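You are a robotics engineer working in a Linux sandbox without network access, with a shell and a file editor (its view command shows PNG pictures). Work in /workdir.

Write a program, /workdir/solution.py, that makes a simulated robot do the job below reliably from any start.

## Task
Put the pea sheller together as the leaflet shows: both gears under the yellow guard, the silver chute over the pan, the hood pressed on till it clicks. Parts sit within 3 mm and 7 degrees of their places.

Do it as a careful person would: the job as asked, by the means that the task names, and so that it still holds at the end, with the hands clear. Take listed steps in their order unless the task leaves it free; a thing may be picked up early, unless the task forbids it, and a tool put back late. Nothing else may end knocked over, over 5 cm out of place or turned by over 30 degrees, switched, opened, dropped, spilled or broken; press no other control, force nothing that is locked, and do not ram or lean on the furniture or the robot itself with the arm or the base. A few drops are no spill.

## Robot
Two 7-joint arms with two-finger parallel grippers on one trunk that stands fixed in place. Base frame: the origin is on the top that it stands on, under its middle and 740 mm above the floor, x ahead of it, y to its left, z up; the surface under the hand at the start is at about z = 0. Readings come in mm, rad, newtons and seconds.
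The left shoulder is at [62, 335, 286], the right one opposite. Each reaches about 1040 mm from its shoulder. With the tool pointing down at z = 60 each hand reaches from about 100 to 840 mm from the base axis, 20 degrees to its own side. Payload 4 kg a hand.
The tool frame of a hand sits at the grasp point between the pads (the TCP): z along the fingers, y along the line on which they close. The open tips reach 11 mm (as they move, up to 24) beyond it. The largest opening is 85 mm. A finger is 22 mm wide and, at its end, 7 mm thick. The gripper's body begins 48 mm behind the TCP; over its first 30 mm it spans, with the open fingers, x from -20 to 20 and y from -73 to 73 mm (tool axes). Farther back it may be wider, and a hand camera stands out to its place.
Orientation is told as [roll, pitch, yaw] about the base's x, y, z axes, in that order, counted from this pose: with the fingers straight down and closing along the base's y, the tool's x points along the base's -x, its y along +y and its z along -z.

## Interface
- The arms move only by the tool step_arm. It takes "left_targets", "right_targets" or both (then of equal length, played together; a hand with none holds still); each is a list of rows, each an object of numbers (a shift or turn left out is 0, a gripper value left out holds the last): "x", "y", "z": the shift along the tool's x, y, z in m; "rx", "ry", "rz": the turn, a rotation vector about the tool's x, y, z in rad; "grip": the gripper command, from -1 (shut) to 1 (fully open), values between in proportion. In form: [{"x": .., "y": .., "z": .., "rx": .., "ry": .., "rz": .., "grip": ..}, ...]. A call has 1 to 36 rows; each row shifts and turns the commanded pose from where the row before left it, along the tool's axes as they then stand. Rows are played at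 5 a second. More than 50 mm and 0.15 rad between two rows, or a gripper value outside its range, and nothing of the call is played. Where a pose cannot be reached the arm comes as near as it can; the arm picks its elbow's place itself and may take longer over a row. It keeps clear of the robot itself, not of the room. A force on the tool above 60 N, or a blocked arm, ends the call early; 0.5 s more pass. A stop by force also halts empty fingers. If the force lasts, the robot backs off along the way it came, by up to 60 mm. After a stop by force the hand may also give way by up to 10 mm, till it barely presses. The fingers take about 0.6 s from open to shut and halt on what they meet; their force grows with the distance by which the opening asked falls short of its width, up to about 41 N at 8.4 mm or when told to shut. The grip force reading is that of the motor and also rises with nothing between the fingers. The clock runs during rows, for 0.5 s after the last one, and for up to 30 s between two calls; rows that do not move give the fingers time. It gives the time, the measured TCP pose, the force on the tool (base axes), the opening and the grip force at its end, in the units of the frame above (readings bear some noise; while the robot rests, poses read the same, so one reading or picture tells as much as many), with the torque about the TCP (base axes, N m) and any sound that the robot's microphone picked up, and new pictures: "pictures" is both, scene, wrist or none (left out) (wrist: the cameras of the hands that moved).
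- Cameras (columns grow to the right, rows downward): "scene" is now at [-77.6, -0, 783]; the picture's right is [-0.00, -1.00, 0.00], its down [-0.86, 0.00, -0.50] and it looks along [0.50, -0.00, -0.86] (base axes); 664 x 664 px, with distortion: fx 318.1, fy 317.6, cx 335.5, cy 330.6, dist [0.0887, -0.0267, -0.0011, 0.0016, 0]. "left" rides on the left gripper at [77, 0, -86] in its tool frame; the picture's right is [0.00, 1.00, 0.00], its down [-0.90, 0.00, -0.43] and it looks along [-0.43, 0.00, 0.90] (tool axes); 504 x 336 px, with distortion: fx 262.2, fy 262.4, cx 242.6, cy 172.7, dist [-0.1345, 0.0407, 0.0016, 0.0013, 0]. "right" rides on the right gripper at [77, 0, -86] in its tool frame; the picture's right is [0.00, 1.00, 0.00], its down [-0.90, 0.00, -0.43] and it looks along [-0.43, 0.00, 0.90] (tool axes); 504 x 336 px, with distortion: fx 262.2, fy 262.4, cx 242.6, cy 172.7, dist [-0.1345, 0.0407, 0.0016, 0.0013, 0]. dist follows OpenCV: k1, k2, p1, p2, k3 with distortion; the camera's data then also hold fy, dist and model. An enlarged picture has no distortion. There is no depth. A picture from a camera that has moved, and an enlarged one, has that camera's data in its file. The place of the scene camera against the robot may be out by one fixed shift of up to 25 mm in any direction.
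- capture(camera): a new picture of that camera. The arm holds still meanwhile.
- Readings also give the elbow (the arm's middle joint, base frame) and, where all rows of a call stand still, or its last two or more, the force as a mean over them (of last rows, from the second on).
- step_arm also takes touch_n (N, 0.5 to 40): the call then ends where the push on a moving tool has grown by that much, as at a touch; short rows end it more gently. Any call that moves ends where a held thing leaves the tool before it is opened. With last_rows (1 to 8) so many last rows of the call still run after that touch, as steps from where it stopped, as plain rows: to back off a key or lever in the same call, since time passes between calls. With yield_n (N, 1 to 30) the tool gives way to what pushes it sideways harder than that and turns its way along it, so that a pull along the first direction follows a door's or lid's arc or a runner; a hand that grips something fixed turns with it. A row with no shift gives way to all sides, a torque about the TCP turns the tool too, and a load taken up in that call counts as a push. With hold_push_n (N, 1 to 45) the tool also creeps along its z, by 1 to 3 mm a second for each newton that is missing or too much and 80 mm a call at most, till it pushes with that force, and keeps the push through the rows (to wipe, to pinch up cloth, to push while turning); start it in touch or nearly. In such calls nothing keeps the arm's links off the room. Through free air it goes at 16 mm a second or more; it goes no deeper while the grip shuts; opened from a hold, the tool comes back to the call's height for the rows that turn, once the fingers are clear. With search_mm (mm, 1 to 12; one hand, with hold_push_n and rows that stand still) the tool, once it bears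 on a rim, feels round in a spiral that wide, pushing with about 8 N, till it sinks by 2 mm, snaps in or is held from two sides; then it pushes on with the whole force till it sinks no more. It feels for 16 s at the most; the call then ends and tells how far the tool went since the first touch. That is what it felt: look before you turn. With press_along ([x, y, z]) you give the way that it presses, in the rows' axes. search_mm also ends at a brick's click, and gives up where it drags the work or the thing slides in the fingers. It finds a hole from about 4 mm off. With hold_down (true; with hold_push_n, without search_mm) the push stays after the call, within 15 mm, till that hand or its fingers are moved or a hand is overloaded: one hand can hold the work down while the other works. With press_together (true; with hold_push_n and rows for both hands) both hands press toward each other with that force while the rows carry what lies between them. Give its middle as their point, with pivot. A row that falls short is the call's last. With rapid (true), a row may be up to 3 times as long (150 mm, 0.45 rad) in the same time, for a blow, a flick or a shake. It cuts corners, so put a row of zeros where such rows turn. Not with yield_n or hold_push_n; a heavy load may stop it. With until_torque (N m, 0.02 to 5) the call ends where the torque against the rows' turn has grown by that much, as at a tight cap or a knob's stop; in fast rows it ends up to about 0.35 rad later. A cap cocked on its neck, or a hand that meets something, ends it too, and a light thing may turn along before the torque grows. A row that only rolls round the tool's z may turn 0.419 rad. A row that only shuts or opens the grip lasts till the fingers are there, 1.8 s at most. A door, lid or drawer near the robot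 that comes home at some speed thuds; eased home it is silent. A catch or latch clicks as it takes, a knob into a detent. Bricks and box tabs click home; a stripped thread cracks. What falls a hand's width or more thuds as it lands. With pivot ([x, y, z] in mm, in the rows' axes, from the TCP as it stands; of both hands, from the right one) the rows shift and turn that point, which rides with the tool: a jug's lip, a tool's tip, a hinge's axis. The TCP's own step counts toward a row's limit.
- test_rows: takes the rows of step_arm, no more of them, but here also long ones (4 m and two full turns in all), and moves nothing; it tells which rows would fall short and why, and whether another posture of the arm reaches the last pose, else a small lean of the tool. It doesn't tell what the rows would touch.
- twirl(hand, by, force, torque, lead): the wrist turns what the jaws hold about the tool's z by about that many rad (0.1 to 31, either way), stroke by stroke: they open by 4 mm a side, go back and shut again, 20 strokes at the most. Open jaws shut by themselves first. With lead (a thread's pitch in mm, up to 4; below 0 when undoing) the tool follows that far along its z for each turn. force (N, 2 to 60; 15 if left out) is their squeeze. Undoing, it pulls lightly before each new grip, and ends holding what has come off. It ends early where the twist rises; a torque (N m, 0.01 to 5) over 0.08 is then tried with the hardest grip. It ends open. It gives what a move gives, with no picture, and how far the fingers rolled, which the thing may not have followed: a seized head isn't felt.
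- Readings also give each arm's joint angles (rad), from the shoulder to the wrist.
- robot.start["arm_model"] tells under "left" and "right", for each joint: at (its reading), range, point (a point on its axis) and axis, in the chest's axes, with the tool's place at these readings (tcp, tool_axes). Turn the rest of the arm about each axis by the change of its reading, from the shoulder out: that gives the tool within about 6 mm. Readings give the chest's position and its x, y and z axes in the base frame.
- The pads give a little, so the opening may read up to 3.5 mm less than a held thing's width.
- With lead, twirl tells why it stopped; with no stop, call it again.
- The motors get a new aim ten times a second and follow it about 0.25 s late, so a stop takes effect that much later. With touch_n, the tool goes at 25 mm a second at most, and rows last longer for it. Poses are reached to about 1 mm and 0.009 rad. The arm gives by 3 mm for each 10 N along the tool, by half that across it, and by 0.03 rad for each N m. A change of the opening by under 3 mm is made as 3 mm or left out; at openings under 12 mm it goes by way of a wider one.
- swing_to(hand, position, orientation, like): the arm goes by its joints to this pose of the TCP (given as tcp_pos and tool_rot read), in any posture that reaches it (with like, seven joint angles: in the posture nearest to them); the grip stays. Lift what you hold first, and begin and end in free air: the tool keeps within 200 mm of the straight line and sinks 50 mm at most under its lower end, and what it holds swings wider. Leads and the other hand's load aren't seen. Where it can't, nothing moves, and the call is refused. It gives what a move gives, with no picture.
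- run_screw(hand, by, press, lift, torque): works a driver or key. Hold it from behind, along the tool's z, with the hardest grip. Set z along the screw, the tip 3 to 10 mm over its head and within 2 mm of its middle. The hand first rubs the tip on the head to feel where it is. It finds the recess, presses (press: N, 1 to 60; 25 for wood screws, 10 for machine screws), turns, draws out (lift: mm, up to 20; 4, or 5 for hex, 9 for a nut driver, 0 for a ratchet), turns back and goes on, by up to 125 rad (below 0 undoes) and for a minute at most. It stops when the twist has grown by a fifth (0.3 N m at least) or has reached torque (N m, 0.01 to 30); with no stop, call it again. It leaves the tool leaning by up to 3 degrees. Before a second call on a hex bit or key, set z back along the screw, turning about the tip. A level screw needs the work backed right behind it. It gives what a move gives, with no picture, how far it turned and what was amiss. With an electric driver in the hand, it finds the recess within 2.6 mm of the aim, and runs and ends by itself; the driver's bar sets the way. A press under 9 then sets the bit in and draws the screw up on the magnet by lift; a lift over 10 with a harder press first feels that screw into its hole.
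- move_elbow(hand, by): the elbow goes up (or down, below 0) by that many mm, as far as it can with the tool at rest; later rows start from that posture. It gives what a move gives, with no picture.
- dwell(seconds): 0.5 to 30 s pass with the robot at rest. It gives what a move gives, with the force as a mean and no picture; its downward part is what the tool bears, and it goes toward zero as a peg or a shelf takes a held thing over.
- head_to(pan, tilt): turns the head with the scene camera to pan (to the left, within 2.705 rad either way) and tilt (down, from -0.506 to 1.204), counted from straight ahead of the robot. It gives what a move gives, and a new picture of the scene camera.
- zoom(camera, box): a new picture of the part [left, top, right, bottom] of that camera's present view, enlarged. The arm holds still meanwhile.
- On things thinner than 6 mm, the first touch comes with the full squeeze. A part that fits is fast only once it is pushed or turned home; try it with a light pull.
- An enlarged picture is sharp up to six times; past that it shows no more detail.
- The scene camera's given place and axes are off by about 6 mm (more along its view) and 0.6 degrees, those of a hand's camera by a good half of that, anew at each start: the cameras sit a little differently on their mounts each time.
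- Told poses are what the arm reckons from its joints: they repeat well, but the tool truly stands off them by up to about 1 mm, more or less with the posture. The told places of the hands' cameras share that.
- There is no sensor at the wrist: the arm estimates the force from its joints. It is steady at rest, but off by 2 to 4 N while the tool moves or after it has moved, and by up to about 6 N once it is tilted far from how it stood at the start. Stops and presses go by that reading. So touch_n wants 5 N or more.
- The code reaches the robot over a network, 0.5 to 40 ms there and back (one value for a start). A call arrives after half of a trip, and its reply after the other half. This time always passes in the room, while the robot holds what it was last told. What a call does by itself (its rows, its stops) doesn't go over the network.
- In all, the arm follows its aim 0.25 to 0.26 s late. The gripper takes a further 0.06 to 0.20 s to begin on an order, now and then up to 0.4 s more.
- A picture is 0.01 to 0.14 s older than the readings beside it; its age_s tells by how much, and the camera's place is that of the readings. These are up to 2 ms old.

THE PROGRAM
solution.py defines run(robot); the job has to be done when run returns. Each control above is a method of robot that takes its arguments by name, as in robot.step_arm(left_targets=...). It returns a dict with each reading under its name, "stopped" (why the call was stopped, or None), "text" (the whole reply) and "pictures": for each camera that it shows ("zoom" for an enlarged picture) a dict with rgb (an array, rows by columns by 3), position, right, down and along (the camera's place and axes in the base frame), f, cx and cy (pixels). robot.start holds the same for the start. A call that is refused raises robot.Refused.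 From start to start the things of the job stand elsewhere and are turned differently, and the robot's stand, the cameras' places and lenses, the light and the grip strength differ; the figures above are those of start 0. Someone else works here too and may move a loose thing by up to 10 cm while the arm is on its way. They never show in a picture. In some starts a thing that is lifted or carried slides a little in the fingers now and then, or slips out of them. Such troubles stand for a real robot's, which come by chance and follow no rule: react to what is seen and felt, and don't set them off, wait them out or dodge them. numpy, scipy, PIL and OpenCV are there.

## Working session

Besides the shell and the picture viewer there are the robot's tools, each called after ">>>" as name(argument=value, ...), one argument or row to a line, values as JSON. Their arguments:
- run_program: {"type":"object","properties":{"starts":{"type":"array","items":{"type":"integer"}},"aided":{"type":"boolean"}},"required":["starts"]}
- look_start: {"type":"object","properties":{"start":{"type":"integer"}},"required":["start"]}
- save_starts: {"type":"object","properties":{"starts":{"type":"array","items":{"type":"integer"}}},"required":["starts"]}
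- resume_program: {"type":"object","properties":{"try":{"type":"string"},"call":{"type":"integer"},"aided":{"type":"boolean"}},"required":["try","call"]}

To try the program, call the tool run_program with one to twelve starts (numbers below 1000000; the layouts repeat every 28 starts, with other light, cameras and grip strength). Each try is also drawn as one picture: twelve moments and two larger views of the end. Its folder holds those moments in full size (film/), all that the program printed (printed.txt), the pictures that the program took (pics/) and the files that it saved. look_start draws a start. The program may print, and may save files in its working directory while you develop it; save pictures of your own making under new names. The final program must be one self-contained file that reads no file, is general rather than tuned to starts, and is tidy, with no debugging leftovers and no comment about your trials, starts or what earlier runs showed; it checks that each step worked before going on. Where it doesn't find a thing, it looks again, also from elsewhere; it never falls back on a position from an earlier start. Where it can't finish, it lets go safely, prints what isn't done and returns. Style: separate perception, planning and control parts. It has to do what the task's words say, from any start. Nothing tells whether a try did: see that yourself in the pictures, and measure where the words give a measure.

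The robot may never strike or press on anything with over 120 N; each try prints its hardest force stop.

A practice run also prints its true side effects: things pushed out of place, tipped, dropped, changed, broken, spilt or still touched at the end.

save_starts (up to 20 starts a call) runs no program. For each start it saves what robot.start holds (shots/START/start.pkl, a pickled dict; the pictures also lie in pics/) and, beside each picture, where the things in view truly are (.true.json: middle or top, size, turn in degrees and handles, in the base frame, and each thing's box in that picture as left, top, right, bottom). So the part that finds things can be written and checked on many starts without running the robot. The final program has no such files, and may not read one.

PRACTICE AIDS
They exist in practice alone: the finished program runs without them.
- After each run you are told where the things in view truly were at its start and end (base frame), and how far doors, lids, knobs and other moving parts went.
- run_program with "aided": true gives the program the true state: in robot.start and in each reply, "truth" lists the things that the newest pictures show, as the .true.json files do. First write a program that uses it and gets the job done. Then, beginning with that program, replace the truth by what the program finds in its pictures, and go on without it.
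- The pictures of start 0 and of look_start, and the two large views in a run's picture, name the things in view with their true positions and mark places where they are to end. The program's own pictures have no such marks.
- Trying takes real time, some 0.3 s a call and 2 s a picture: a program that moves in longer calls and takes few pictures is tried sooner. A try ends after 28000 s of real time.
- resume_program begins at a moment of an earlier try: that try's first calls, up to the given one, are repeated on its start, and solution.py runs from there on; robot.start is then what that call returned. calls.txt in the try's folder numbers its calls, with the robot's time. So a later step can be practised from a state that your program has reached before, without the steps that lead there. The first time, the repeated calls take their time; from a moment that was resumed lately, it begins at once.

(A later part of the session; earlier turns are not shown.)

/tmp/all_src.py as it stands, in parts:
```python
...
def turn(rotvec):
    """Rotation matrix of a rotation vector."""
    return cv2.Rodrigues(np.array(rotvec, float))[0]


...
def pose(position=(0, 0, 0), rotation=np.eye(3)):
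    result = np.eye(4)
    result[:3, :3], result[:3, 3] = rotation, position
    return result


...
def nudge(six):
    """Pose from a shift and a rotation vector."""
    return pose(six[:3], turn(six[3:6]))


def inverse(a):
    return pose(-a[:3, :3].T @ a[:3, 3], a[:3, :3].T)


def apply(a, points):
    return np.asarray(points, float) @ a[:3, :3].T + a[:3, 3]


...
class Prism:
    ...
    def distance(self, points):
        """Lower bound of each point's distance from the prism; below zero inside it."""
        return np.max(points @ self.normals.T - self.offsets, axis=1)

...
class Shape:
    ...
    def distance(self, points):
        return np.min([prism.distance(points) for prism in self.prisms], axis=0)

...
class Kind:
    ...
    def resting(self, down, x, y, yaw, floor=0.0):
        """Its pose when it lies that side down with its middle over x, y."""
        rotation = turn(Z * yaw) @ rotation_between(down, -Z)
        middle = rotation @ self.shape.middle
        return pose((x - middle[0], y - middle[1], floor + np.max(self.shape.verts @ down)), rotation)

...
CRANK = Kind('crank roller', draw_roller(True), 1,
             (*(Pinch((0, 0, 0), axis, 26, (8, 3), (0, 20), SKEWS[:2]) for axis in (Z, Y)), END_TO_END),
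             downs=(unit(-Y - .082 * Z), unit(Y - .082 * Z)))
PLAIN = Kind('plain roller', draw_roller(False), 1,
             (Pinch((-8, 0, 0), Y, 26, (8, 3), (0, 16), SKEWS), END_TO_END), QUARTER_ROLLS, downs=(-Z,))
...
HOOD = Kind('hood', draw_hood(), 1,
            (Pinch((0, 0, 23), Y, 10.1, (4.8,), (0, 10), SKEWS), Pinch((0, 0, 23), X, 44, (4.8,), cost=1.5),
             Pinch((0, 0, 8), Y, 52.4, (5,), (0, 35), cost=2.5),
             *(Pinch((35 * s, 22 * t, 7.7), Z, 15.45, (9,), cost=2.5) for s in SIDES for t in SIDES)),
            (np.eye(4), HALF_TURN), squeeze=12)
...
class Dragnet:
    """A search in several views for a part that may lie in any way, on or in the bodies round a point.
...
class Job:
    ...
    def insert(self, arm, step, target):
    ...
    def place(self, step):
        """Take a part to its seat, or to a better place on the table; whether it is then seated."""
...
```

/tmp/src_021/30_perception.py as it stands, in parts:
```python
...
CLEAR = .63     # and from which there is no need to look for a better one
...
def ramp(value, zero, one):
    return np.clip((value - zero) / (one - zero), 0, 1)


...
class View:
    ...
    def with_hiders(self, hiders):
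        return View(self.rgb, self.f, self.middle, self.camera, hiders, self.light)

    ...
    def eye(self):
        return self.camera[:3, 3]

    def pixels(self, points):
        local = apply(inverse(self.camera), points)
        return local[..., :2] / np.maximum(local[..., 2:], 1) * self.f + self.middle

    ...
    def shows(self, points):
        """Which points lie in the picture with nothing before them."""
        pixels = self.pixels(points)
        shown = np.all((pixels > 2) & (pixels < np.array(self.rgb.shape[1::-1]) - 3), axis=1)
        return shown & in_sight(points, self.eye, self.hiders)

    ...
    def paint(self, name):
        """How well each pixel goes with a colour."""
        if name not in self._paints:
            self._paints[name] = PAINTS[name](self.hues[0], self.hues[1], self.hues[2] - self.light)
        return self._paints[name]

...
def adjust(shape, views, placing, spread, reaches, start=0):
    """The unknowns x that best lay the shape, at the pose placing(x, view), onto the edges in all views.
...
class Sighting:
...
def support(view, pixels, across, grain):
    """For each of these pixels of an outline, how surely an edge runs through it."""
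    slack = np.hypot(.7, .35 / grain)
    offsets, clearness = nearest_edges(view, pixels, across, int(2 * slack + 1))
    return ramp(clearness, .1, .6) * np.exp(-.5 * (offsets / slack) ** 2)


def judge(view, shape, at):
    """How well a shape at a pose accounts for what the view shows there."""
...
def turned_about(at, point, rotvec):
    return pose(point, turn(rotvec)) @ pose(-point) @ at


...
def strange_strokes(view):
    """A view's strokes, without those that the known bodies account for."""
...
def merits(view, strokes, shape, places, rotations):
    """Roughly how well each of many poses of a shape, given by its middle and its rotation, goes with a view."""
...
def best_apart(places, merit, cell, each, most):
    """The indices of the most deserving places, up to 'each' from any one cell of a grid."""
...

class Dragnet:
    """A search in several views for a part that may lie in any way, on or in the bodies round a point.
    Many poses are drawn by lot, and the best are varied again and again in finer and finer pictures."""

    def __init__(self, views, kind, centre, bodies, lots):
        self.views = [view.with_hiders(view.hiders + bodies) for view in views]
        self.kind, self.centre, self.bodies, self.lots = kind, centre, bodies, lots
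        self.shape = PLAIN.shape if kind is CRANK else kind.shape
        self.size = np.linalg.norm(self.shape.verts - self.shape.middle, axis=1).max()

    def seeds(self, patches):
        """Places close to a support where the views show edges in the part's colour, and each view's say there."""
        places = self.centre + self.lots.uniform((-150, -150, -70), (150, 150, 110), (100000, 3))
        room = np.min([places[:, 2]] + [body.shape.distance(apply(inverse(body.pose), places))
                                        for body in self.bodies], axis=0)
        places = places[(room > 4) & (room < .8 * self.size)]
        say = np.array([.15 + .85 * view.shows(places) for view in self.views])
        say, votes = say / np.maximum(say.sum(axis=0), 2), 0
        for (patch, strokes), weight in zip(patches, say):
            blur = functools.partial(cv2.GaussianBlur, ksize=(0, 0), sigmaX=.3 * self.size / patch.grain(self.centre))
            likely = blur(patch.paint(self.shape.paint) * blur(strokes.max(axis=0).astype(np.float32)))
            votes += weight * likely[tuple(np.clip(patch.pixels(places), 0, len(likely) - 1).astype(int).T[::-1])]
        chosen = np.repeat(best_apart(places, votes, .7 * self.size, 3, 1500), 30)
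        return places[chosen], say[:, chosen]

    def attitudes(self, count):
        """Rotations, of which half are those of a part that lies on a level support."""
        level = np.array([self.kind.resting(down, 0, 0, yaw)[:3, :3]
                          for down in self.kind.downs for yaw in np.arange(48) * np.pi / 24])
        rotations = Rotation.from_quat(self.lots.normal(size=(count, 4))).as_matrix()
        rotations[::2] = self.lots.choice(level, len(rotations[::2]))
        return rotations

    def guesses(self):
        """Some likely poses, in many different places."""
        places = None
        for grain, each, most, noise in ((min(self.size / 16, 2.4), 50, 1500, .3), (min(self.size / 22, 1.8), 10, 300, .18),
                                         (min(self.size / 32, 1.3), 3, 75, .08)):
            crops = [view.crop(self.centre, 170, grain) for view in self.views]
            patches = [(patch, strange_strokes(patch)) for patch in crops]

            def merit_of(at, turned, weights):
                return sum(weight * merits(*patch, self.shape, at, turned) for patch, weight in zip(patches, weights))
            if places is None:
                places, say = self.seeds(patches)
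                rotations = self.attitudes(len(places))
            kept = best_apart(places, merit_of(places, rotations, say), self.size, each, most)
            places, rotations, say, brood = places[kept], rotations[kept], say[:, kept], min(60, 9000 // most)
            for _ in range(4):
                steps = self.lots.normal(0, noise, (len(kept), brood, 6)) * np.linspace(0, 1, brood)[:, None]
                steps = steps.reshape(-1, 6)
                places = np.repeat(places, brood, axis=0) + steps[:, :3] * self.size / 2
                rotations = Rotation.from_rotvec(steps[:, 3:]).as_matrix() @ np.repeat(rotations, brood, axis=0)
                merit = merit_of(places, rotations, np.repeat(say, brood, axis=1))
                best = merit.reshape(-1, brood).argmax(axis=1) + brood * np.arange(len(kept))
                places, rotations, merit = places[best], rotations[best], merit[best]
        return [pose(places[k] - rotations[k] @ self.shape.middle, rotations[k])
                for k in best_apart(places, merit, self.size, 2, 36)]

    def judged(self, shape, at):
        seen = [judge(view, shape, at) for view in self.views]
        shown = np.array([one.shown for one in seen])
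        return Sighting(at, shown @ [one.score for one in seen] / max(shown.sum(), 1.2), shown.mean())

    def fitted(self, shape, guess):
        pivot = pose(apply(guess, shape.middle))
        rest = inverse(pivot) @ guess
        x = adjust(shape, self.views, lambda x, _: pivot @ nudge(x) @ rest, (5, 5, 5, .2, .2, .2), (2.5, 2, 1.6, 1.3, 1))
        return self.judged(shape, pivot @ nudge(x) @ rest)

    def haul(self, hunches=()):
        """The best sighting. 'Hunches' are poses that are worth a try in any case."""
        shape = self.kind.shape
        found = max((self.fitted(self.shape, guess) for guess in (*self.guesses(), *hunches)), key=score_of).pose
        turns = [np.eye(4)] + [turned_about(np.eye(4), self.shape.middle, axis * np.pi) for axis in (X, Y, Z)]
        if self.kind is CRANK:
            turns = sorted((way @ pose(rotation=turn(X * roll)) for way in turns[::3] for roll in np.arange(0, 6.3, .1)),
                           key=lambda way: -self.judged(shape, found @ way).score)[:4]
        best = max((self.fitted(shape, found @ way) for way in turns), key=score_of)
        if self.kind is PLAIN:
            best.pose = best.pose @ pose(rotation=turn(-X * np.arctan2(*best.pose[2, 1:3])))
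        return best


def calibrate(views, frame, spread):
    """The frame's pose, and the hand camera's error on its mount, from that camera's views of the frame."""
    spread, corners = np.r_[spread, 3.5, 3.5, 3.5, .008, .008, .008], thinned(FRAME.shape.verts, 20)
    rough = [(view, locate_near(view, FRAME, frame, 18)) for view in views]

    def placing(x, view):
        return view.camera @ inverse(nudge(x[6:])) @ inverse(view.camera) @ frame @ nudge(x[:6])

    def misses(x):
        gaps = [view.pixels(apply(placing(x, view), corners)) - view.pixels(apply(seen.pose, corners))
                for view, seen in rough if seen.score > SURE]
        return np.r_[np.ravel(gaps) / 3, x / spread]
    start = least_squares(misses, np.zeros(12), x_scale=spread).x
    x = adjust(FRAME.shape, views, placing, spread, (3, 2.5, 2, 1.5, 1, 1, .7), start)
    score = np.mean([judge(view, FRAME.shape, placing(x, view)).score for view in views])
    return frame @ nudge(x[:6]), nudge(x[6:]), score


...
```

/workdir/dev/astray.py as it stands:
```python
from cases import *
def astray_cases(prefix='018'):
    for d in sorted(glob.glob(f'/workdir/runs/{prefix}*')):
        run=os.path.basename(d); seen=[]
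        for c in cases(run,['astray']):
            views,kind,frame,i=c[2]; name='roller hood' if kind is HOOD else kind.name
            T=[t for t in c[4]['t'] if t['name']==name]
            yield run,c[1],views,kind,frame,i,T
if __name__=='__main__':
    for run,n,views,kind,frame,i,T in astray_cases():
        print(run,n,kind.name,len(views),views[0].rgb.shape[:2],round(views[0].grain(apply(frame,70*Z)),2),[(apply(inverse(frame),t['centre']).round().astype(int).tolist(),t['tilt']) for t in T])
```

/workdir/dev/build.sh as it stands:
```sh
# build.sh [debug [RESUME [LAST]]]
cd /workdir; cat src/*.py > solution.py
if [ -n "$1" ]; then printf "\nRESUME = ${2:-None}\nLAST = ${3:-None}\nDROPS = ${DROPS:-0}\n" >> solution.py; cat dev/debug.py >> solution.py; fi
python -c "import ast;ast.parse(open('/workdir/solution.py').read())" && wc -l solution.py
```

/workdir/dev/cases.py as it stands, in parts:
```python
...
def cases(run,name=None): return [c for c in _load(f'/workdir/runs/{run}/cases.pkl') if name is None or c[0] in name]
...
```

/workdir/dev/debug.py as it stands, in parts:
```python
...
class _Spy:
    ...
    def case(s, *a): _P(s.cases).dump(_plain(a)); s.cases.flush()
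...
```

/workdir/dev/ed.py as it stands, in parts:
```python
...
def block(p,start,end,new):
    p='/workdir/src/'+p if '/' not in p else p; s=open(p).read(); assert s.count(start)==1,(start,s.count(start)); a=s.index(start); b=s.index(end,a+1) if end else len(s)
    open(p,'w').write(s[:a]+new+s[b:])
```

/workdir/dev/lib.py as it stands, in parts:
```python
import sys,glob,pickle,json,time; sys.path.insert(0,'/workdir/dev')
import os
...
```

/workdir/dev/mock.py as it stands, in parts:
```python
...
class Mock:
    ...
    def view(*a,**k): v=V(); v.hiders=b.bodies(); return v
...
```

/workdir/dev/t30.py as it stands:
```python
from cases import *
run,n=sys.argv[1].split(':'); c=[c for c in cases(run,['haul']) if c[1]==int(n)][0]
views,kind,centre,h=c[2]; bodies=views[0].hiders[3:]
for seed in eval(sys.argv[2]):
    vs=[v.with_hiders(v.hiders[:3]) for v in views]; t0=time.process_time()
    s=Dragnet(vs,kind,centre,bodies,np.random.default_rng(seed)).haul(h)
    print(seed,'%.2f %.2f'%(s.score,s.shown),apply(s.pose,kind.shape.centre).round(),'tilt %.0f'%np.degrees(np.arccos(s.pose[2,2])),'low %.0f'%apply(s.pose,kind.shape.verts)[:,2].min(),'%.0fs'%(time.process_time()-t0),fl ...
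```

```bash
cd /workdir; cat > /tmp/e.py <<'EOF'
import sys; sys.path.insert(0,'/workdir/dev'); from ed import *
block('30_perception.py','class Dragnet:','def calibrate(views','''class Dragnet:
    """A search in several views for a part that may lie in any way, on or in the bodies round a point.
    Many poses are drawn by lot, and the best are varied again and again in finer and finer pictures."""

    def __init__(self, views, kind, centre, bodies, lots):
        self.views = [view.with_hiders(view.hiders + bodies) for view in views]
        self.kind, self.centre, self.bodies, self.lots = kind, centre, bodies, lots
        self.shape = PLAIN.shape if kind is CRANK else kind.shape
        self.size = np.linalg.norm(self.shape.verts - self.shape.middle, axis=1).max()
        self.levels = [[self.patch(view, min(self.size / parts, grain)) for view in self.views]
                       for parts, grain in ((16, 2.4), (22, 1.8), (32, 1.3))]

    def patch(self, view, grain):
        crop = view.crop(self.centre, 170, grain)
        return crop, strange_strokes(crop)

    def say(self, places):
        """How much each view counts at each place."""
        say = np.array([.15 + .85 * view.shows(places) for view in self.views])
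        return say / np.maximum(say.sum(axis=0), 2)

    def seeds(self):
        """Places close to a support where the views show edges in the part's colour."""
        places = self.centre + self.lots.uniform((-150, -150, -70), (150, 150, 110), (100000, 3))
        room = np.min([places[:, 2]] + [body.shape.distance(apply(inverse(body.pose), places))
                                        for body in self.bodies], axis=0)
        places, votes = places[(room > 4) & (room < .8 * self.size)], 0
        for (patch, strokes), weight in zip(self.levels[0], self.say(places)):
            blur = functools.partial(cv2.GaussianBlur, ksize=(0, 0), sigmaX=.3 * self.size / patch.grain(self.centre))
            likely = blur(patch.paint(self.shape.paint) * blur(strokes.max(axis=0).astype(np.float32)))
            votes += weight * likely[tuple(np.clip(patch.pixels(places), 0, len(likely) - 1).astype(int).T[::-1])]
        return places[best_apart(places, votes, .7 * self.size, 3, 1500)]

    def attitudes(self, count):
        """Rotations, of which half are those of a part that lies on a level support."""
        level = np.array([self.kind.resting(down, 0, 0, yaw)[:3, :3]
                          for down in self.kind.downs for yaw in np.arange(48) * np.pi / 24])
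        rotations = Rotation.from_quat(self.lots.normal(size=(count, 4))).as_matrix()
        rotations[::2] = self.lots.choice(level, len(rotations[::2]))
        return rotations

    def guesses(self, seeds, apart):
        """Some likely poses that are bred from these places of the part's middle, and kept about that far apart."""
        places, say = np.repeat(seeds, 30, axis=0), np.repeat(self.say(seeds), 30, axis=1)
        rotations = self.attitudes(len(places))
        for patches, (each, most, noise) in zip(self.levels, ((50, 1500, .3), (10, 300, .18), (3, 75, .08))):
            def merit_of(at, turned, weights):
                return sum(weight * merits(*patch, self.shape, at, turned) for patch, weight in zip(patches, weights))
            kept = best_apart(places, merit_of(places, rotations, say), apart, each, most)
            places, rotations, say, brood = places[kept], rotations[kept], say[:, kept], min(60, 9000 // most)
            for _ in range(4):
                steps = self.lots.normal(0, noise, (len(kept), brood, 6)) * np.linspace(0, 1, brood)[:, None]
                steps = steps.reshape(-1, 6)
                places = np.repeat(places, brood, axis=0) + steps[:, :3] * self.size / 2
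                rotations = Rotation.from_rotvec(steps[:, 3:]).as_matrix() @ np.repeat(rotations, brood, axis=0)
                merit = merit_of(places, rotations, np.repeat(say, brood, axis=1))
                best = merit.reshape(-1, brood).argmax(axis=1) + brood * np.arange(len(kept))
                places, rotations, merit = places[best], rotations[best], merit[best]
        return [pose(places[k] - rotations[k] @ self.shape.middle, rotations[k])
                for k in best_apart(places, merit, apart, 2, 36)]

    def judged(self, shape, at):
        seen = [judge(view, shape, at) for view in self.views]
        shown, above_table = np.array([one.shown for one in seen]), ramp(apply(at, shape.verts)[:, 2].min(), -14, -4)
        return Sighting(at, above_table * shown @ [one.score for one in seen] / max(shown.sum(), 1.2), shown.mean())

    def fitted(self, shape, guess):
        pivot = pose(apply(guess, shape.middle))
        rest = inverse(pivot) @ guess
        x = adjust(shape, self.views, lambda x, _: pivot @ nudge(x) @ rest, (5, 5, 5, .2, .2, .2), (2.5, 2, 1.5, 1, 1))
        return self.judged(shape, pivot @ nudge(x) @ rest)

    def haul(self, hunches=()):
        """The best sighting. 'Hunches' are poses that are worth a try in any case. If nothing is clear at first,
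        the places that came off best are searched again more closely."""
        found = [self.fitted(self.shape, guess) for guess in (*self.guesses(self.seeds(), self.size), *hunches)]
        found.sort(key=score_of, reverse=True)
        if found[0].score < CLEAR:
            middles = np.repeat([apply(seen.pose, self.shape.middle) for seen in found[:5]], 300, axis=0)
            seeds = self.lots.normal(middles, .15 * self.size)
            found += [self.fitted(self.shape, guess) for guess in self.guesses(seeds, self.size / 4)]
        return self.set_right(max(found, key=score_of).pose)

    def set_right(self, at):
        """The best sighting of the whole part among the poses that look much like this one."""
        shape = self.kind.shape
        turns = [np.eye(4)] + [turned_about(np.eye(4), self.shape.middle, axis * np.pi) for axis in (X, Y, Z)]
        if self.kind is CRANK:
            turns = [way @ pose(rotation=turn(X * roll)) for way in turns[::3] for roll in np.arange(0, 6.3, .1)]
            turns = sorted(turns, key=lambda way: -self.judged(shape, at @ way).score)[:4]
        best = max((self.fitted(shape, at @ way) for way in turns), key=score_of)
        if self.kind is PLAIN:
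            best.pose = best.pose @ pose(rotation=turn(-X * np.arctan2(*best.pose[2, 1:3])))
        return best


''')
EOF
python /tmp/e.py; sh dev/build.sh; cd dev; cat lib.py | head -20; (timeout 550 python t30.py 021_start126:359 "range(0,4)" &  timeout 550 python t30.py 021_start126:359 "range(4,8)"; wait)
```

```text
2740 solution.py
import sys,glob,pickle,json,time; sys.path.insert(0,'/workdir/dev')
import os
src=''.join(open(f).read() for f in sorted(glob.glob('/workdir/src/*.py')))
open('/tmp/all_src.py','w').write(src)
exec(compile(src,'/tmp/all_src.py','exec'))
from show import grid
np.set_printoptions(precision=2,suppress=True,linewidth=200)
4 0.73 0.80 [ 441. -112.   47.] tilt 151 low 18 31s
0 0.73 0.80 [ 441. -112.   47.] tilt 151 low 18 33s
5 0.73 0.80 [ 441. -112.   47.] tilt 151 low 18 30s
1 0.73 0.80 [ 441. -112.   47.] tilt 151 low 18 28s
2 0.38 0.75 [461. -90. 120.] tilt 73 low 78 33s
6 0.73 0.80 [ 441. -112.   47.] tilt 151 low 18 34s
3 0.73 0.80 [ 441. -112.   47.] tilt 151 low 18 31s
7 0.73 0.80 [ 441. -112.   47.] tilt 151 low 18 30s
```

```bash
cd /workdir/dev; python - <<'EOF'
from astray import *
for k,(run,n,views,kind,frame,i,T) in enumerate(astray_cases()):
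    print(k,run,n,kind.name,[ (type(b).__name__, getattr(getattr(b,'kind',None),'name','')) for b in views[0].hiders][:5])
EOF
python - <<'EOF'
import sys; sys.path.insert(0,'/workdir/dev')
from cases import *
for d in sorted(glob.glob('/workdir/runs/02[01]*')):
    run=os.path.basename(d)
    for c in cases(run,['haul']):
        views,kind,centre,h=c[2]; print(run,c[1],kind.name,'%.2f'%c[3].score,end=' | ')
EOF
```

```text
0 018_start1 97 bronze bearing [('Thing', ''), ('Thing', ''), ('Thing', ''), ('Thing', ''), ('Thing', 'leaflet')]
1 018_start1 136 bronze bearing [('Thing', ''), ('Thing', ''), ('Thing', ''), ('Thing', ''), ('Thing', 'leaflet')]
2 018_start1 183 nylon bearing [('Thing', ''), ('Thing', ''), ('Thing', ''), ('Thing', ''), ('Thing', 'leaflet')]
3 018_start1 221 nylon bearing [('Thing', ''), ('Thing', ''), ('Thing', ''), ('Thing', ''), ('Thing', 'leaflet')]
4 018_start1 260 plain roller [('Thing', ''), ('Thing', ''), ('Thing', ''), ('Thing', ''), ('Thing', 'leaflet')]
5 018_start14 118 crank roller [('Thing', ''), ('Thing', ''), ('Thing', ''), ('Thing', ''), ('Thing', 'leaflet')]
6 018_start14 155 nylon bearing [('Thing', ''), ('Thing', ''), ('Thing', ''), ('Thing', ''), ('Thing', 'leaflet')]
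7 018_start14 193 nylon bearing [('Thing', ''), ('Thing', ''), ('Thing', ''), ('Thing', ''), ('Thing', 'leaflet')]
8 018_start14 230 plain roller [('Thing', ''), ('Thing', ''), ('Thing', ''), ('Thing', ''), ('Thing', 'leaflet')]
9 018_start14 267 pressure block [('Thing', ''), ('Thing', ''), ('Thing', ''), ('Thing', ''), ('Thing', 'leaflet')]
10 018_start2 263 feed chute [('Thing', ''), ('Thing', ''), ('Thing', ''), ('Thing', ''), ('Thing', 'leaflet')]
11 018_start2 300 gear guard [('Thing', ''), ('Thing', ''), ('Thing', ''), ('Thing', ''), ('Thing', 'leaflet')]
12 018_start2 341 hood [('Thing', ''), ('Thing', ''), ('Thing', ''), ('Thing', ''), ('Thing', 'leaflet')]
13 018_start20 127 bronze bearing [('Thing', ''), ('Thing', ''), ('Thing', ''), ('Thing', ''), ('Thing', 'leaflet')]
14 018_start20 184 bronze bearing [('Thing', ''), ('Thing', ''), ('Thing', ''), ('Thing', ''), ('Thing', 'leaflet')]
15 018_start20 220 crank roller [('Thing', ''), ('Thing', ''), ('Thing', ''), ('Thing', ''), ('Thing', 'leaflet')]
16 018_start20 257 nylon bearing [('Thing', ''), ('Thing', ''), ('Thing', ''), ('Thing', ''), ('Thing', 'leaflet')]
17 018_start20 297 nylon bearing [('Thing', ''), ('Thing', ''), ('Thing', ''), ('Thing', ''), ('Thing', 'leaflet')]
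18 018_start22 299 plain roller [('Thing', ''), ('Thing', ''), ('Thing', ''), ('Thing', ''), ('Thing', 'leaflet')]
19 018_start22 338 pressure block [('Thing', ''), ('Thing', ''), ('Thing', ''), ('Thing', ''), ('Thing', 'leaflet')]
20 018_start22 377 pressure block [('Thing', ''), ('Thing', ''), ('Thing', ''), ('Thing', ''), ('Thing', 'leaflet')]
21 018_start22 417 hull chute [('Thing', ''), ('Thing', ''), ('Thing', ''), ('Thing', ''), ('Thing', 'leaflet')]
22 018_start22 454 feed chute [('Thing', ''), ('Thing', ''), ('Thing', ''), ('Thing', ''), ('Thing', 'leaflet')]
23 018_start34 78 pea pan [('Thing', ''), ('Thing', ''), ('Thing', ''), ('Thing', ''), ('Thing', 'leaflet')]
24 018_start34 116 bronze bearing [('Thing', ''), ('Thing', ''), ('Thing', ''), ('Thing', ''), ('Thing', 'leaflet')]
25 018_start34 154 bronze bearing [('Thing', ''), ('Thing', ''), ('Thing', ''), ('Thing', ''), ('Thing', 'leaflet')]
26 018_start34 191 crank roller [('Thing', ''), ('Thing', ''), ('Thing', ''), ('Thing', ''), ('Thing', 'leaflet')]
27 018_start34 230 nylon bearing [('Thing', ''), ('Thing', ''), ('Thing', ''), ('Thing', ''), ('Thing', 'leaflet')]
28 018_start47 97 bronze bearing [('Thing', ''), ('Thing', ''), ('Thing', ''), ('Thing', ''), ('Thing', 'leaflet')]
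29 018_start47 136 bronze bearing [('Thing', ''), ('Thing', ''), ('Thing', ''), ('Thing', ''), ('Thing', 'leaflet')]
30 018_start47 177 nylon bearing [('Thing', ''), ('Thing', ''), ('Thing', ''), ('Thing', ''), ('Thing', 'leaflet')]
31 018_start47 215 nylon bearing [('Thing', ''), ('Thing', ''), ('Thing', ''), ('Thing', ''), ('Thing', 'leaflet')]
32 018_start47 252 plain roller [('Thing', ''), ('Thing', ''), ('Thing', ''), ('Thing', ''), ('Thing', 'leaflet')]
33 018_start57 97 bronze bearing [('Thing', ''), ('Thing', ''), ('Thing', ''), ('Thing', ''), ('Thing', 'leaflet')]
34 018_start57 135 bronze bearing [('Thing', ''), ('Thing', ''), ('Thing', ''), ('Thing', ''), ('Thing', 'leaflet')]
35 018_start57 172 crank roller [('Thing', ''), ('Thing', ''), ('Thing', ''), ('Thing', ''), ('Thing', 'leaflet')]
36 018_start57 209 nylon bearing [('Thing', ''), ('Thing', ''), ('Thing', ''), ('Thing', ''), ('Thing', 'leaflet')]
37 018_start57 247 nylon bearing [('Thing', ''), ('Thing', ''), ('Thing', ''), ('Thing', ''), ('Thing', 'leaflet')]
38 018_start61 168 nylon bearing [('Thing', ''), ('Thing', ''), ('Thing', ''), ('Thing', ''), ('Thing', 'leaflet')]
39 018_start61 205 nylon bearing [('Thing', ''), ('Thing', ''), ('Thing', ''), ('Thing', ''), ('Thing', 'leaflet')]
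40 018_start61 242 plain roller [('Thing', ''), ('Thing', ''), ('Thing', ''), ('Thing', ''), ('Thing', 'leaflet')]
41 018_start61 281 pressure block [('Thing', ''), ('Thing', ''), ('Thing', ''), ('Thing', ''), ('Thing', 'leaflet')]
42 018_start61 320 pressure block [('Thing', ''), ('Thing', ''), ('Thing', ''), ('Thing', ''), ('Thing', 'leaflet')]
43 018_start66 78 pea pan [('Thing', ''), ('Thing', ''), ('Thing', ''), ('Thing', ''), ('Thing', 'leaflet')]
44 018_start66 115 bronze bearing [('Thing', ''), ('Thing', ''), ('Thing', ''), ('Thing', ''), ('Thing', 'leaflet')]
45 018_start66 154 bronze bearing [('Thing', ''), ('Thing', ''), ('Thing', ''), ('Thing', ''), ('Thing', 'leaflet')]
46 018_start66 193 crank roller [('Thing', ''), ('Thing', ''), ('Thing', ''), ('Thing', ''), ('Thing', 'leaflet')]
47 018_start66 234 nylon bearing [('Thing', ''), ('Thing', ''), ('Thing', ''), ('Thing', ''), ('Thing', 'leaflet')]
48 018_start7 95 bronze bearing [('Thing', ''), ('Thing', ''), ('Thing', ''), ('Thing', ''), ('Thing', 'leaflet')]
49 018_start7 142 crank roller [('Thing', ''), ('Thing', ''), ('Thing', ''), ('Thing', ''), ('Thing', 'leaflet')]
50 018_start7 194 plain roller [('Thing', ''), ('Thing', ''), ('Thing', ''), ('Thing', ''), ('Thing', 'leaflet')]
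51 018_start7 231 pressure block [('Thing', ''), ('Thing', ''), ('Thing', ''), ('Thing', ''), ('Thing', 'leaflet')]
52 018_start7 268 pressure block [('Thing', ''), ('Thing', ''), ('Thing', ''), ('Thing', ''), ('Thing', 'leaflet')]
53 018_start73 176 nylon bearing [('Thing', ''), ('Thing', ''), ('Thing', ''), ('Thing', ''), ('Thing', 'leaflet')]
54 018_start73 215 nylon bearing [('Thing', ''), ('Thing', ''), ('Thing', ''), ('Thing', ''), ('Thing', 'leaflet')]
55 018_start73 252 plain roller [('Thing', ''), ('Thing', ''), ('Thing', ''), ('Thing', ''), ('Thing', 'leaflet')]
56 018_start73 289 pressure block [('Thing', ''), ('Thing', ''), ('Thing', ''), ('Thing', ''), ('Thing', 'leaflet')]
020_start109 338 hood 0.60 | 020_start112 149 crank roller 0.65 | 020_start112 198 nylon bearing 0.69 | 020_start114 87 pea pan 0.75 | 020_start115 201 crank roller 0.66 | 020_start115 265 crank roller 0.67 | 020_start115 311 crank roller 0.67 | 020_start115 357 crank roller 0.67 | 020_start115 403 crank roller 0.64 | 020_start115 451 crank roller 0.63 | 020_start115 486 crank roller 0.61 | 020_start115 520 crank roller 0.60 | 020_start115 554 crank roller 0.57 | 020_start116 192 nylon bearing 0.65 | 020_start117 291 pressure block 0.38 | 020_start117 318 pressure block 0.42 | 020_start117 390 pressure block 0.50 | 020_start117 417 pressure block 0.76 | 020_start119 124 bronze bearing 0.67 | 020_start119 185 bronze bearing 0.76 | 020_start120 294 hull chute 0.80 | 020_start120 382 gear guard 0.31 | 020_start120 409 gear guard 0.37 | 020_start99 87 pea pan 0.82 | 020_start99 134 bronze bearing 0.82 | 021_start113 77 pea pan 0.84 | 021_start113 344 hood 0.14 | 021_start113 417 hood 0.55 | 021_start116 283 hull chute 0.89 | 021_start116 326 feed chute 0.29 | 021_start118 97 bronze bearing 0.36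 | 021_start118 275 plain roller 0.83 | 021_start118 441 hood 0.30 | 021_start118 484 hood 0.69 | 021_start122 281 hull chute 0.24 | 021_start122 447 gear guard 0.43 | 021_start123 141 crank roller 0.61 | 021_start123 184 nylon bearing 0.75 | 021_start124 236 plain roller 0.40 | 021_start124 356 feed chute 0.29 | 021_start124 422 feed chute 0.36 | 021_start124 491 feed chute 0.61 | 021_start125 300 hood 0.70 | 021_start126 136 crank roller 0.45 | 021_start126 276 pressure block 0.78 | 021_start126 359 feed chute 0.35 | 021_start126 434 feed chute 0.25 | 021_start127 351 hood 0.71 | 021_start129 154 crank roller 0.65 | 021_start129 217 nylon bearing 0.30 | 021_start130 80 pea pan 0.73 | 021_start130 159 bronze bearing 0.77 | 
```

```bash
cd /workdir/dev; cat > t32.py <<'EOF'
from cases import *
part,of=int(sys.argv[1]),int(sys.argv[2]); k=0
for d in sorted(glob.glob('/workdir/runs/02[01]*')):
    run=os.path.basename(d)
    for c in cases(run,['haul']):
        k+=1
        if k%of!=part or (run=='020_start115' and c[1]>300): continue
        views,kind,centre,h=c[2]; bodies=views[0].hiders[3:]; name='roller hood' if kind is HOOD else kind.name
        vs=[v.with_hiders(v.hiders[:3]) for v in views]; t0=time.process_time()
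        s=Dragnet(vs,kind,centre,bodies,np.random.default_rng(0)).haul(h)
        T=[t for t in c[4]['t'] if t['name']==name]; cc=apply(s.pose,kind.shape.centre); V=apply(s.pose,kind.shape.verts); bc=(V.min(0)+V.max(0))/2
        err=min([min(np.linalg.norm(cc-t['centre']),np.linalg.norm(bc-t['centre'])) for t in T] or [-1])
        print(run,c[1],kind.name[:7],'was %.2f now %.2f sh %.2f err %.0f'%(c[3].score,s.score,s.shown,err),[np.round(t['centre']-centre).astype(int).tolist() for t in T] if err>5 else '','%.0fs'%(time.process_time()-t0),flush=True)
EOF
(timeout 1500 python t32.py 0 2 > /tmp/t32_0.txt 2>&1 &) ; (timeout 1500 python t32.py 1 2 > /tmp/t32_1.txt 2>&1 &) ; sleep 2; cd /workdir; cat src/40_planning.py | sed -n 1,330p
```

```text
# =============================================================================================
# Planning: the arms' geometry, grasps and routes
# =============================================================================================

HANDS = ('left', 'right')
TOOL_DOWN = np.diag([-1., 1., -1.])
LIMB_RADIUS = 48.0


@functools.cache
def draw_limb(length):
    angles = np.arange(8) * np.pi / 4
    return Shape([Prism(2, np.c_[np.cos(angles), np.sin(angles)] * (LIMB_RADIUS + 3), -40, length + 40)], 40)


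class Chain:
    """The joints of one arm, from the robot's own model of it."""

    def __init__(self, model, chest):
        self.zero, self.limits = np.array(model['at']), np.array(model['range'])
        self.points, self.axes = apply(chest, model['point']), unit(np.array(model['axis']) @ chest[:3, :3].T)
        self.tool = chest @ pose(model['tcp'], Rotation.from_matrix(np.transpose(model['tool_axes'])).as_matrix())
        self.cross = np.array([np.cross(np.eye(3), axis) for axis in self.axes])
        self.shoulder = np.r_[self.points[0, :2], self.points[1, 2]]
        self.side = np.sign(self.shoulder[1])
        self.wrist = apply(inverse(self.tool), self.points[5])
        self.span = np.linalg.norm(np.diff(self.points[[1, 3, 5]], axis=0), axis=1).sum()
        self._postures = {}

    def forward(self, joints):
        """The tool's pose, and a point and the direction of each joint's axis."""
        angles = (joints - self.zero)[:, None, None]
        links = np.tile(np.eye(4), (7, 1, 1))
        links[:, :3, :3] += np.sin(angles) * self.cross + (1 - np.cos(angles)) * self.cross @ self.cross
        links[:, :3, 3] = self.points - np.einsum('nij,nj->ni', links[:, :3, :3], self.points)
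        for k in range(1, 7):
            links[k] = links[k - 1] @ links[k]
        points = np.einsum('nij,nj->ni', links[:, :3, :3], self.points) + links[:, :3, 3]
        return links[6] @ self.tool, points, np.einsum('nij,nj->ni', links[:, :3, :3], self.axes)

    def follow(self, joints, goal):
        """The joints after a short move to a pose, made with the least motion as the robot makes it;
        None if the pose is out of reach that way."""
        for _ in range(25):
            tool, points, axes = self.forward(joints)
            error = np.r_[(goal[:3, 3] - tool[:3, 3]) / 1000, cv2.Rodrigues(goal[:3, :3] @ tool[:3, :3].T)[0][:, 0]]
            if np.abs(error).max() < 5e-4:
                return joints
            jacobian = np.vstack([np.cross(axes, tool[:3, 3] - points).T / 1000, axes.T])
            for _ in range(2):
                step = jacobian.T @ np.linalg.solve(jacobian @ jacobian.T + 2e-5 * np.eye(6), error)
                stopped = np.where(step > 0, joints >= self.limits[:, 1], joints <= self.limits[:, 0])
                if not stopped.any():
                    break
                jacobian[:, stopped] = 0
            joints = np.clip(joints + step * min(1, .12 / np.abs(step).max()), *self.limits.T)
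        return None

    def bearing(self, point):
        """The angle from straight ahead at which a point lies from the shoulder, toward the other arm."""
        return -self.side * np.arctan2(*(point - self.shoulder)[1::-1])

    def posture(self, tool):
        """Joints, elbow up, that hold the hand at about a pose, however it is rolled; None if there are none."""
        key = (*np.round(tool[:3, 3] / 15), *np.round(tool[:3, 2] * 12))
        if key not in self._postures:
            plain = np.array([self.bearing(apply(tool, self.wrist)), .6, 0, 1.5, 0, 1, 0])
            axes = self.forward(plain)[0][:3, :3]
            self._postures[key] = self.follow(plain, pose(tool[:3, 3], rotation_between(axes[:, 2], tool[:3, 2]) @ axes))
        return self._postures[key]

    def roll_after(self, joints, spin, goal):
        """About where the last joint stands once the hand has gone to a goal, spinning so far about the upright."""
        swing = self.bearing(apply(goal, self.wrist)) - self.bearing(self.skeleton(joints)[3])
        return joints[6] - swing - self.side * spin

    def slack(self, joints):
        """How far the joint that is nearest to its end still is from it."""
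        return np.min(np.abs(joints[:, None] - self.limits))

    def skeleton(self, joints):
        """Foot, shoulder, elbow, wrist and the back of the hand."""
        tool, points, _ = self.forward(joints)
        return np.array([self.shoulder * (1, 1, 0), self.shoulder, points[3], points[5], apply(tool, -180 * Z)])

    def bodies(self, joints, width, blur):
        """The whole arm with its hand."""
        bones = self.skeleton(joints)
        limbs = [Body(draw_limb(round(np.linalg.norm(b - a), -1)), pose(a, rotation_between(Z, unit(b - a))), blur)
                 for a, b in zip(bones, bones[1:])]
        return limbs + [Body(draw_hand(round(width)), self.forward(joints)[0], blur)]


def footprint(body):
    """The corners of the patch of table that a body covers."""
    corners = apply(body.pose, body.shape.verts)[:, :2]
    return list(corners[ConvexHull(corners).vertices])


def ringed(points, radius):
    return [point[:2] + radius * way[:2] for point in points for way in (X, -X, Y, -Y)]


def depth_within(sides, points):
    """How far the points lie inside a convex outline on the table."""
    return -np.max(points[:, :2] @ sides[:, :2].T + sides[:, 2], axis=1)


class Bench:
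    """What is known of the table and of the things on it."""

    def __init__(self, arms):
        self.frame = None
        self.loose, self.seated = [], []
        self.ground = []        # the corners of the frame and of the places from which parts were taken
        self.taken = []         # those parts, as they lay
        self._feet = [arm.chain.shoulder[:2] for arm in arms] + [np.array([-30, 0])]
        self._air = [point for arm in arms for point in (*arm.chain.skeleton(arm.joints)[:, :2],
                                                         *ringed(arm.chain.skeleton(arm.ready), 20))]
        self._outlines = {}

    def outlines(self):
        """The outline of what is known to be table, and that of the space which is known to be free of walls."""
        key = (len(self.ground), *self.loose)
        if key not in self._outlines:
            used = self.ground + [corner for thing in self.loose if thing.kind is not LEAFLET
                                  for corner in footprint(thing)]
            table = self._feet + used + [leaflet.centre[:2] for leaflet in self.known(LEAFLET)]
            air = self._air + ringed(used, 50) + ringed(table, 20)
            self._outlines = {key: (ConvexHull(table).equations, ConvexHull(air).equations)}
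        return self._outlines[key]

    def within_table(self, points):
        return depth_within(self.outlines()[0], points)

    def overhang(self, points):
        return -depth_within(self.outlines()[1], points).min()

    def bodies(self, but=None):
        return [body for body in (self.frame, *self.loose, *self.seated) if body not in (None, but)]

    def add(self, kind, at, astray=False):
        self.loose.append(Thing(kind.shape, at, kind=kind, astray=astray))

    def take(self, thing):
        self.loose.remove(thing)
        self.taken.append(thing)
        self.ground += footprint(thing)

    def known(self, kind):
        return [thing for thing in self.loose if thing.kind is kind]

    def missing(self, kind):
        return kind.count - sum(thing.kind is kind for thing in self.loose + self.seated)

    def lost(self):
        """The kinds of which one is missing that a hand may have had."""
        return [kind for kind in PARTS if self.missing(kind) and any(thing.kind is kind for thing in self.taken)]

    def seat(self, step):
        return self.frame.pose @ pose(step.seat)

    def sitter(self, step):
        """The thing in a step's seat, or None."""
        return next((thing for thing in self.seated if gap_between(thing.pose, self.seat(step)) < 1), None)

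    def holds(self, step, at):
        """Whether a step's part counts as seated at a pose. A roller may have rolled any way."""
        off, middle = inverse(self.seat(step)) @ at, step.kind.shape.middle
        if step.kind in (CRANK, PLAIN):
            askew = np.arccos(np.clip(off[0, 0], -1, 1))
        else:
            askew = min(angle_between(off, twin) for twin in step.kind.twins)
        return askew < .1 and np.linalg.norm(apply(off, middle) - middle) < 2.8

    def fill(self, step):
        self.seated.append(Thing(step.kind.shape, self.seat(step), kind=step.kind))

    def unseat(self, step, at):
        self.seated.remove(self.sitter(step))
        self.add(step.kind, at, astray=True)

    def on_board(self, points):
        local, board = apply(inverse(self.frame.pose), points), FRAME.shape
        return np.all((local[..., :2] > board.lo[:2]) & (local[..., :2] < board.hi[:2]), axis=-1)


@dataclass(eq=False)
class Grasp:
    pinch: Pinch
    closing: np.ndarray     # the tool's pose in the part's axes as the jaws begin to close
    held: np.ndarray        # the same once the part has turned square with the pads
    cost: float


@dataclass(eq=False)
class Laying:
    """A way to lay a held part down."""
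    down: np.ndarray        # the side on which it comes to rest
    rest: np.ndarray        # its pose then
    release: np.ndarray     # its pose when it is let go, from which it may tip over into the other
    cost: float

    def moved(self, by):
        return replace(self, rest=by @ self.rest, release=by @ self.release)


@dataclass(eq=False)
class Load:
    kind: Kind
    grip: np.ndarray        # the part's pose in the tool's axes
    width: float


@dataclass(eq=False)
class Transfer:
    """How to bring a thing to its seat or, where that can't be done at once, to a better place on the table."""
    arm: object
    thing: Thing
    grasp: Grasp
    opening: float
    path: list              # from where the hand is to where it looks at the thing
    lift: list              # the shifts by which it is raised from where it lies
    target: np.ndarray      # its pose when it is let go
    laying: Laying          # None if that is in its seat


def lean_of(tool):
    return np.arccos(np.clip(-tool[2, 2], -1, 1))


def awkwardness(lean):
    """A cost for a hand that leans; from an eighth of a turn on, the arm can do so in few places."""
    return 1.2 * abs(lean) + 12 * max(0, abs(lean) - .75) ** 2


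def height_of(tool, width):
    """How high above the table the hand's lowest point is."""
    return tool[2, 3] + np.min(draw_hand(round(width)).verts @ tool[2, :3])


def manner_of(grasp):
    """How the hand is turned against the part, roughly."""
    return tuple(np.round(grasp.closing[:3, :3], 1).flat)


def either_way(amounts):
    return dict.fromkeys(sign * amount for amount in amounts for sign in SIDES)


def bites(kind, pinch, held):
    """Whether both pads get enough of a part."""
    x, y, z = apply(inverse(held), kind.shape.skin).T
    covered = (np.abs(x) < 11) & (z < tip_reach(pinch.width) - .5)
    least = 18 / (2 * kind.shape.step) ** 2
    return all(np.sum(covered & (side * y > pinch.width / 2 - 2)) > least for side in SIDES)


def underside(thing):
    """The direction in a thing's own axes that points down: the nearest on which it can rest, unless it is tilted."""
    down, actual = thing.kind.down_of(thing.pose)[0], -thing.pose[2, :3]
    return tuple(down if down @ actual > .97 else unit(np.round(actual, 1)))


@functools.cache
def grasps_of(kind, down):
    """All grasps of a part that lies with that side down, the easiest first."""
    down, grasps = np.array(down), []
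    floor = np.max(kind.shape.verts @ down)
    for pinch in kind.pinches:
        cant = abs(pinch.axis @ down)
        if cant > .85:
            continue
        point = np.array(pinch.point, float)
        sink = unit(down - pinch.axis * (pinch.axis @ down))
        depths = list(dict.fromkeys(min(depth, floor - point @ down - 3.2) for depth in pinch.depths))
        for side, tilt, depth, slide in itertools.product(SIDES, np.radians(np.arange(-66, 67, 11)), depths,
                                                          either_way(pinch.slides)):
            across = side * pinch.axis
            ahead = np.cross(across, sink)
            along = sink * np.cos(tilt) + ahead * np.sin(tilt)
            tips = sink * (depth - 11 * abs(np.sin(tilt))) + ahead * (slide + 7 * np.sin(tilt))
            tips = point + (along * depth if pinch.radial else tips)
            held = pose(tips - along * tip_reach(pinch.width), np.c_[np.cross(across, along), across, along])
            cost = pinch.cost + 2 * cant + awkwardness(tilt) + .35 * depths.index(depth) + .3 * np.sqrt(abs(slide))
            if height_of(kind.resting(down, 0, 0, 0) @ held, pinch.width) > 1.5 and bites(kind, pinch, held):
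                grasps += [Grasp(pinch, turned_about(held, point, down * skew), held, cost + 3 * abs(skew))
                           for skew in either_way(pinch.skews)]
    return sorted(grasps, key=lambda grasp: grasp.cost)


def layings(kind, held, width, most_fall):
    """The ways to lay down a part that is held so, with its middle over the origin. Where the hand would have to
    lean far the part may be let go tilted, and where the hand can't get low enough it falls a little."""
    for down, rest in kind.rests:
        lean, way = lean_of(rest @ held), unit((rest @ held)[:3, 2] * (1, 1, 0))
        releases = [rest]
        if .8 < lean < 2 and len(kind.downs) > 2:
            edge, limit = kind.tipping(rest, way)
            releases.append(turned_about(rest, edge, np.cross(Z, way) * np.clip(limit - .35, 0, lean - .5)))
        for release in releases:
            tool, tilt = release @ held, angle_between(rest, release)
            fall = max(0, 2 - height_of(tool, width))
            if lean_of(tool) < 1.2 and fall < most_fall:
                cost = awkwardness(lean_of(tool)) + 2 * abs(tool[2, 1]) + 2.5 * tilt + .3 * fall
                yield Laying(down, rest, shifted(release, Z * fall), cost - 8 * kind.readiness(down))


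@functools.cache
def layings_after(kind, down, grasp):
    """The ways to lay a part down again after a grasp: if it lay level, with the same side down or a readier one."""
    tilted, readiness = np.max(np.array(kind.downs) @ down) < .99, kind.readiness(np.array(down))
    return [laying for laying in layings(kind, grasp.held, grasp.pinch.width, 3.5)
            if tilted or laying.down @ down > .99 or kind.readiness(laying.down) > readiness + .3]


@functools.cache
def handiest(kind, down):
    """The few grasps, each with the hand turned differently, that best help a part on."""
    moves = sorted(((grasp.cost + laying.cost, grasp) for grasp in grasps_of(kind, down)
                    for laying in layings_after(kind, down, grasp)), key=lambda move: move[0])
    best = {}
    for cost, grasp in moves:
        if cost < moves[0][0] + 1:
            best.setdefault(manner_of(grasp), grasp)
    return list(best.values())[:4]
```

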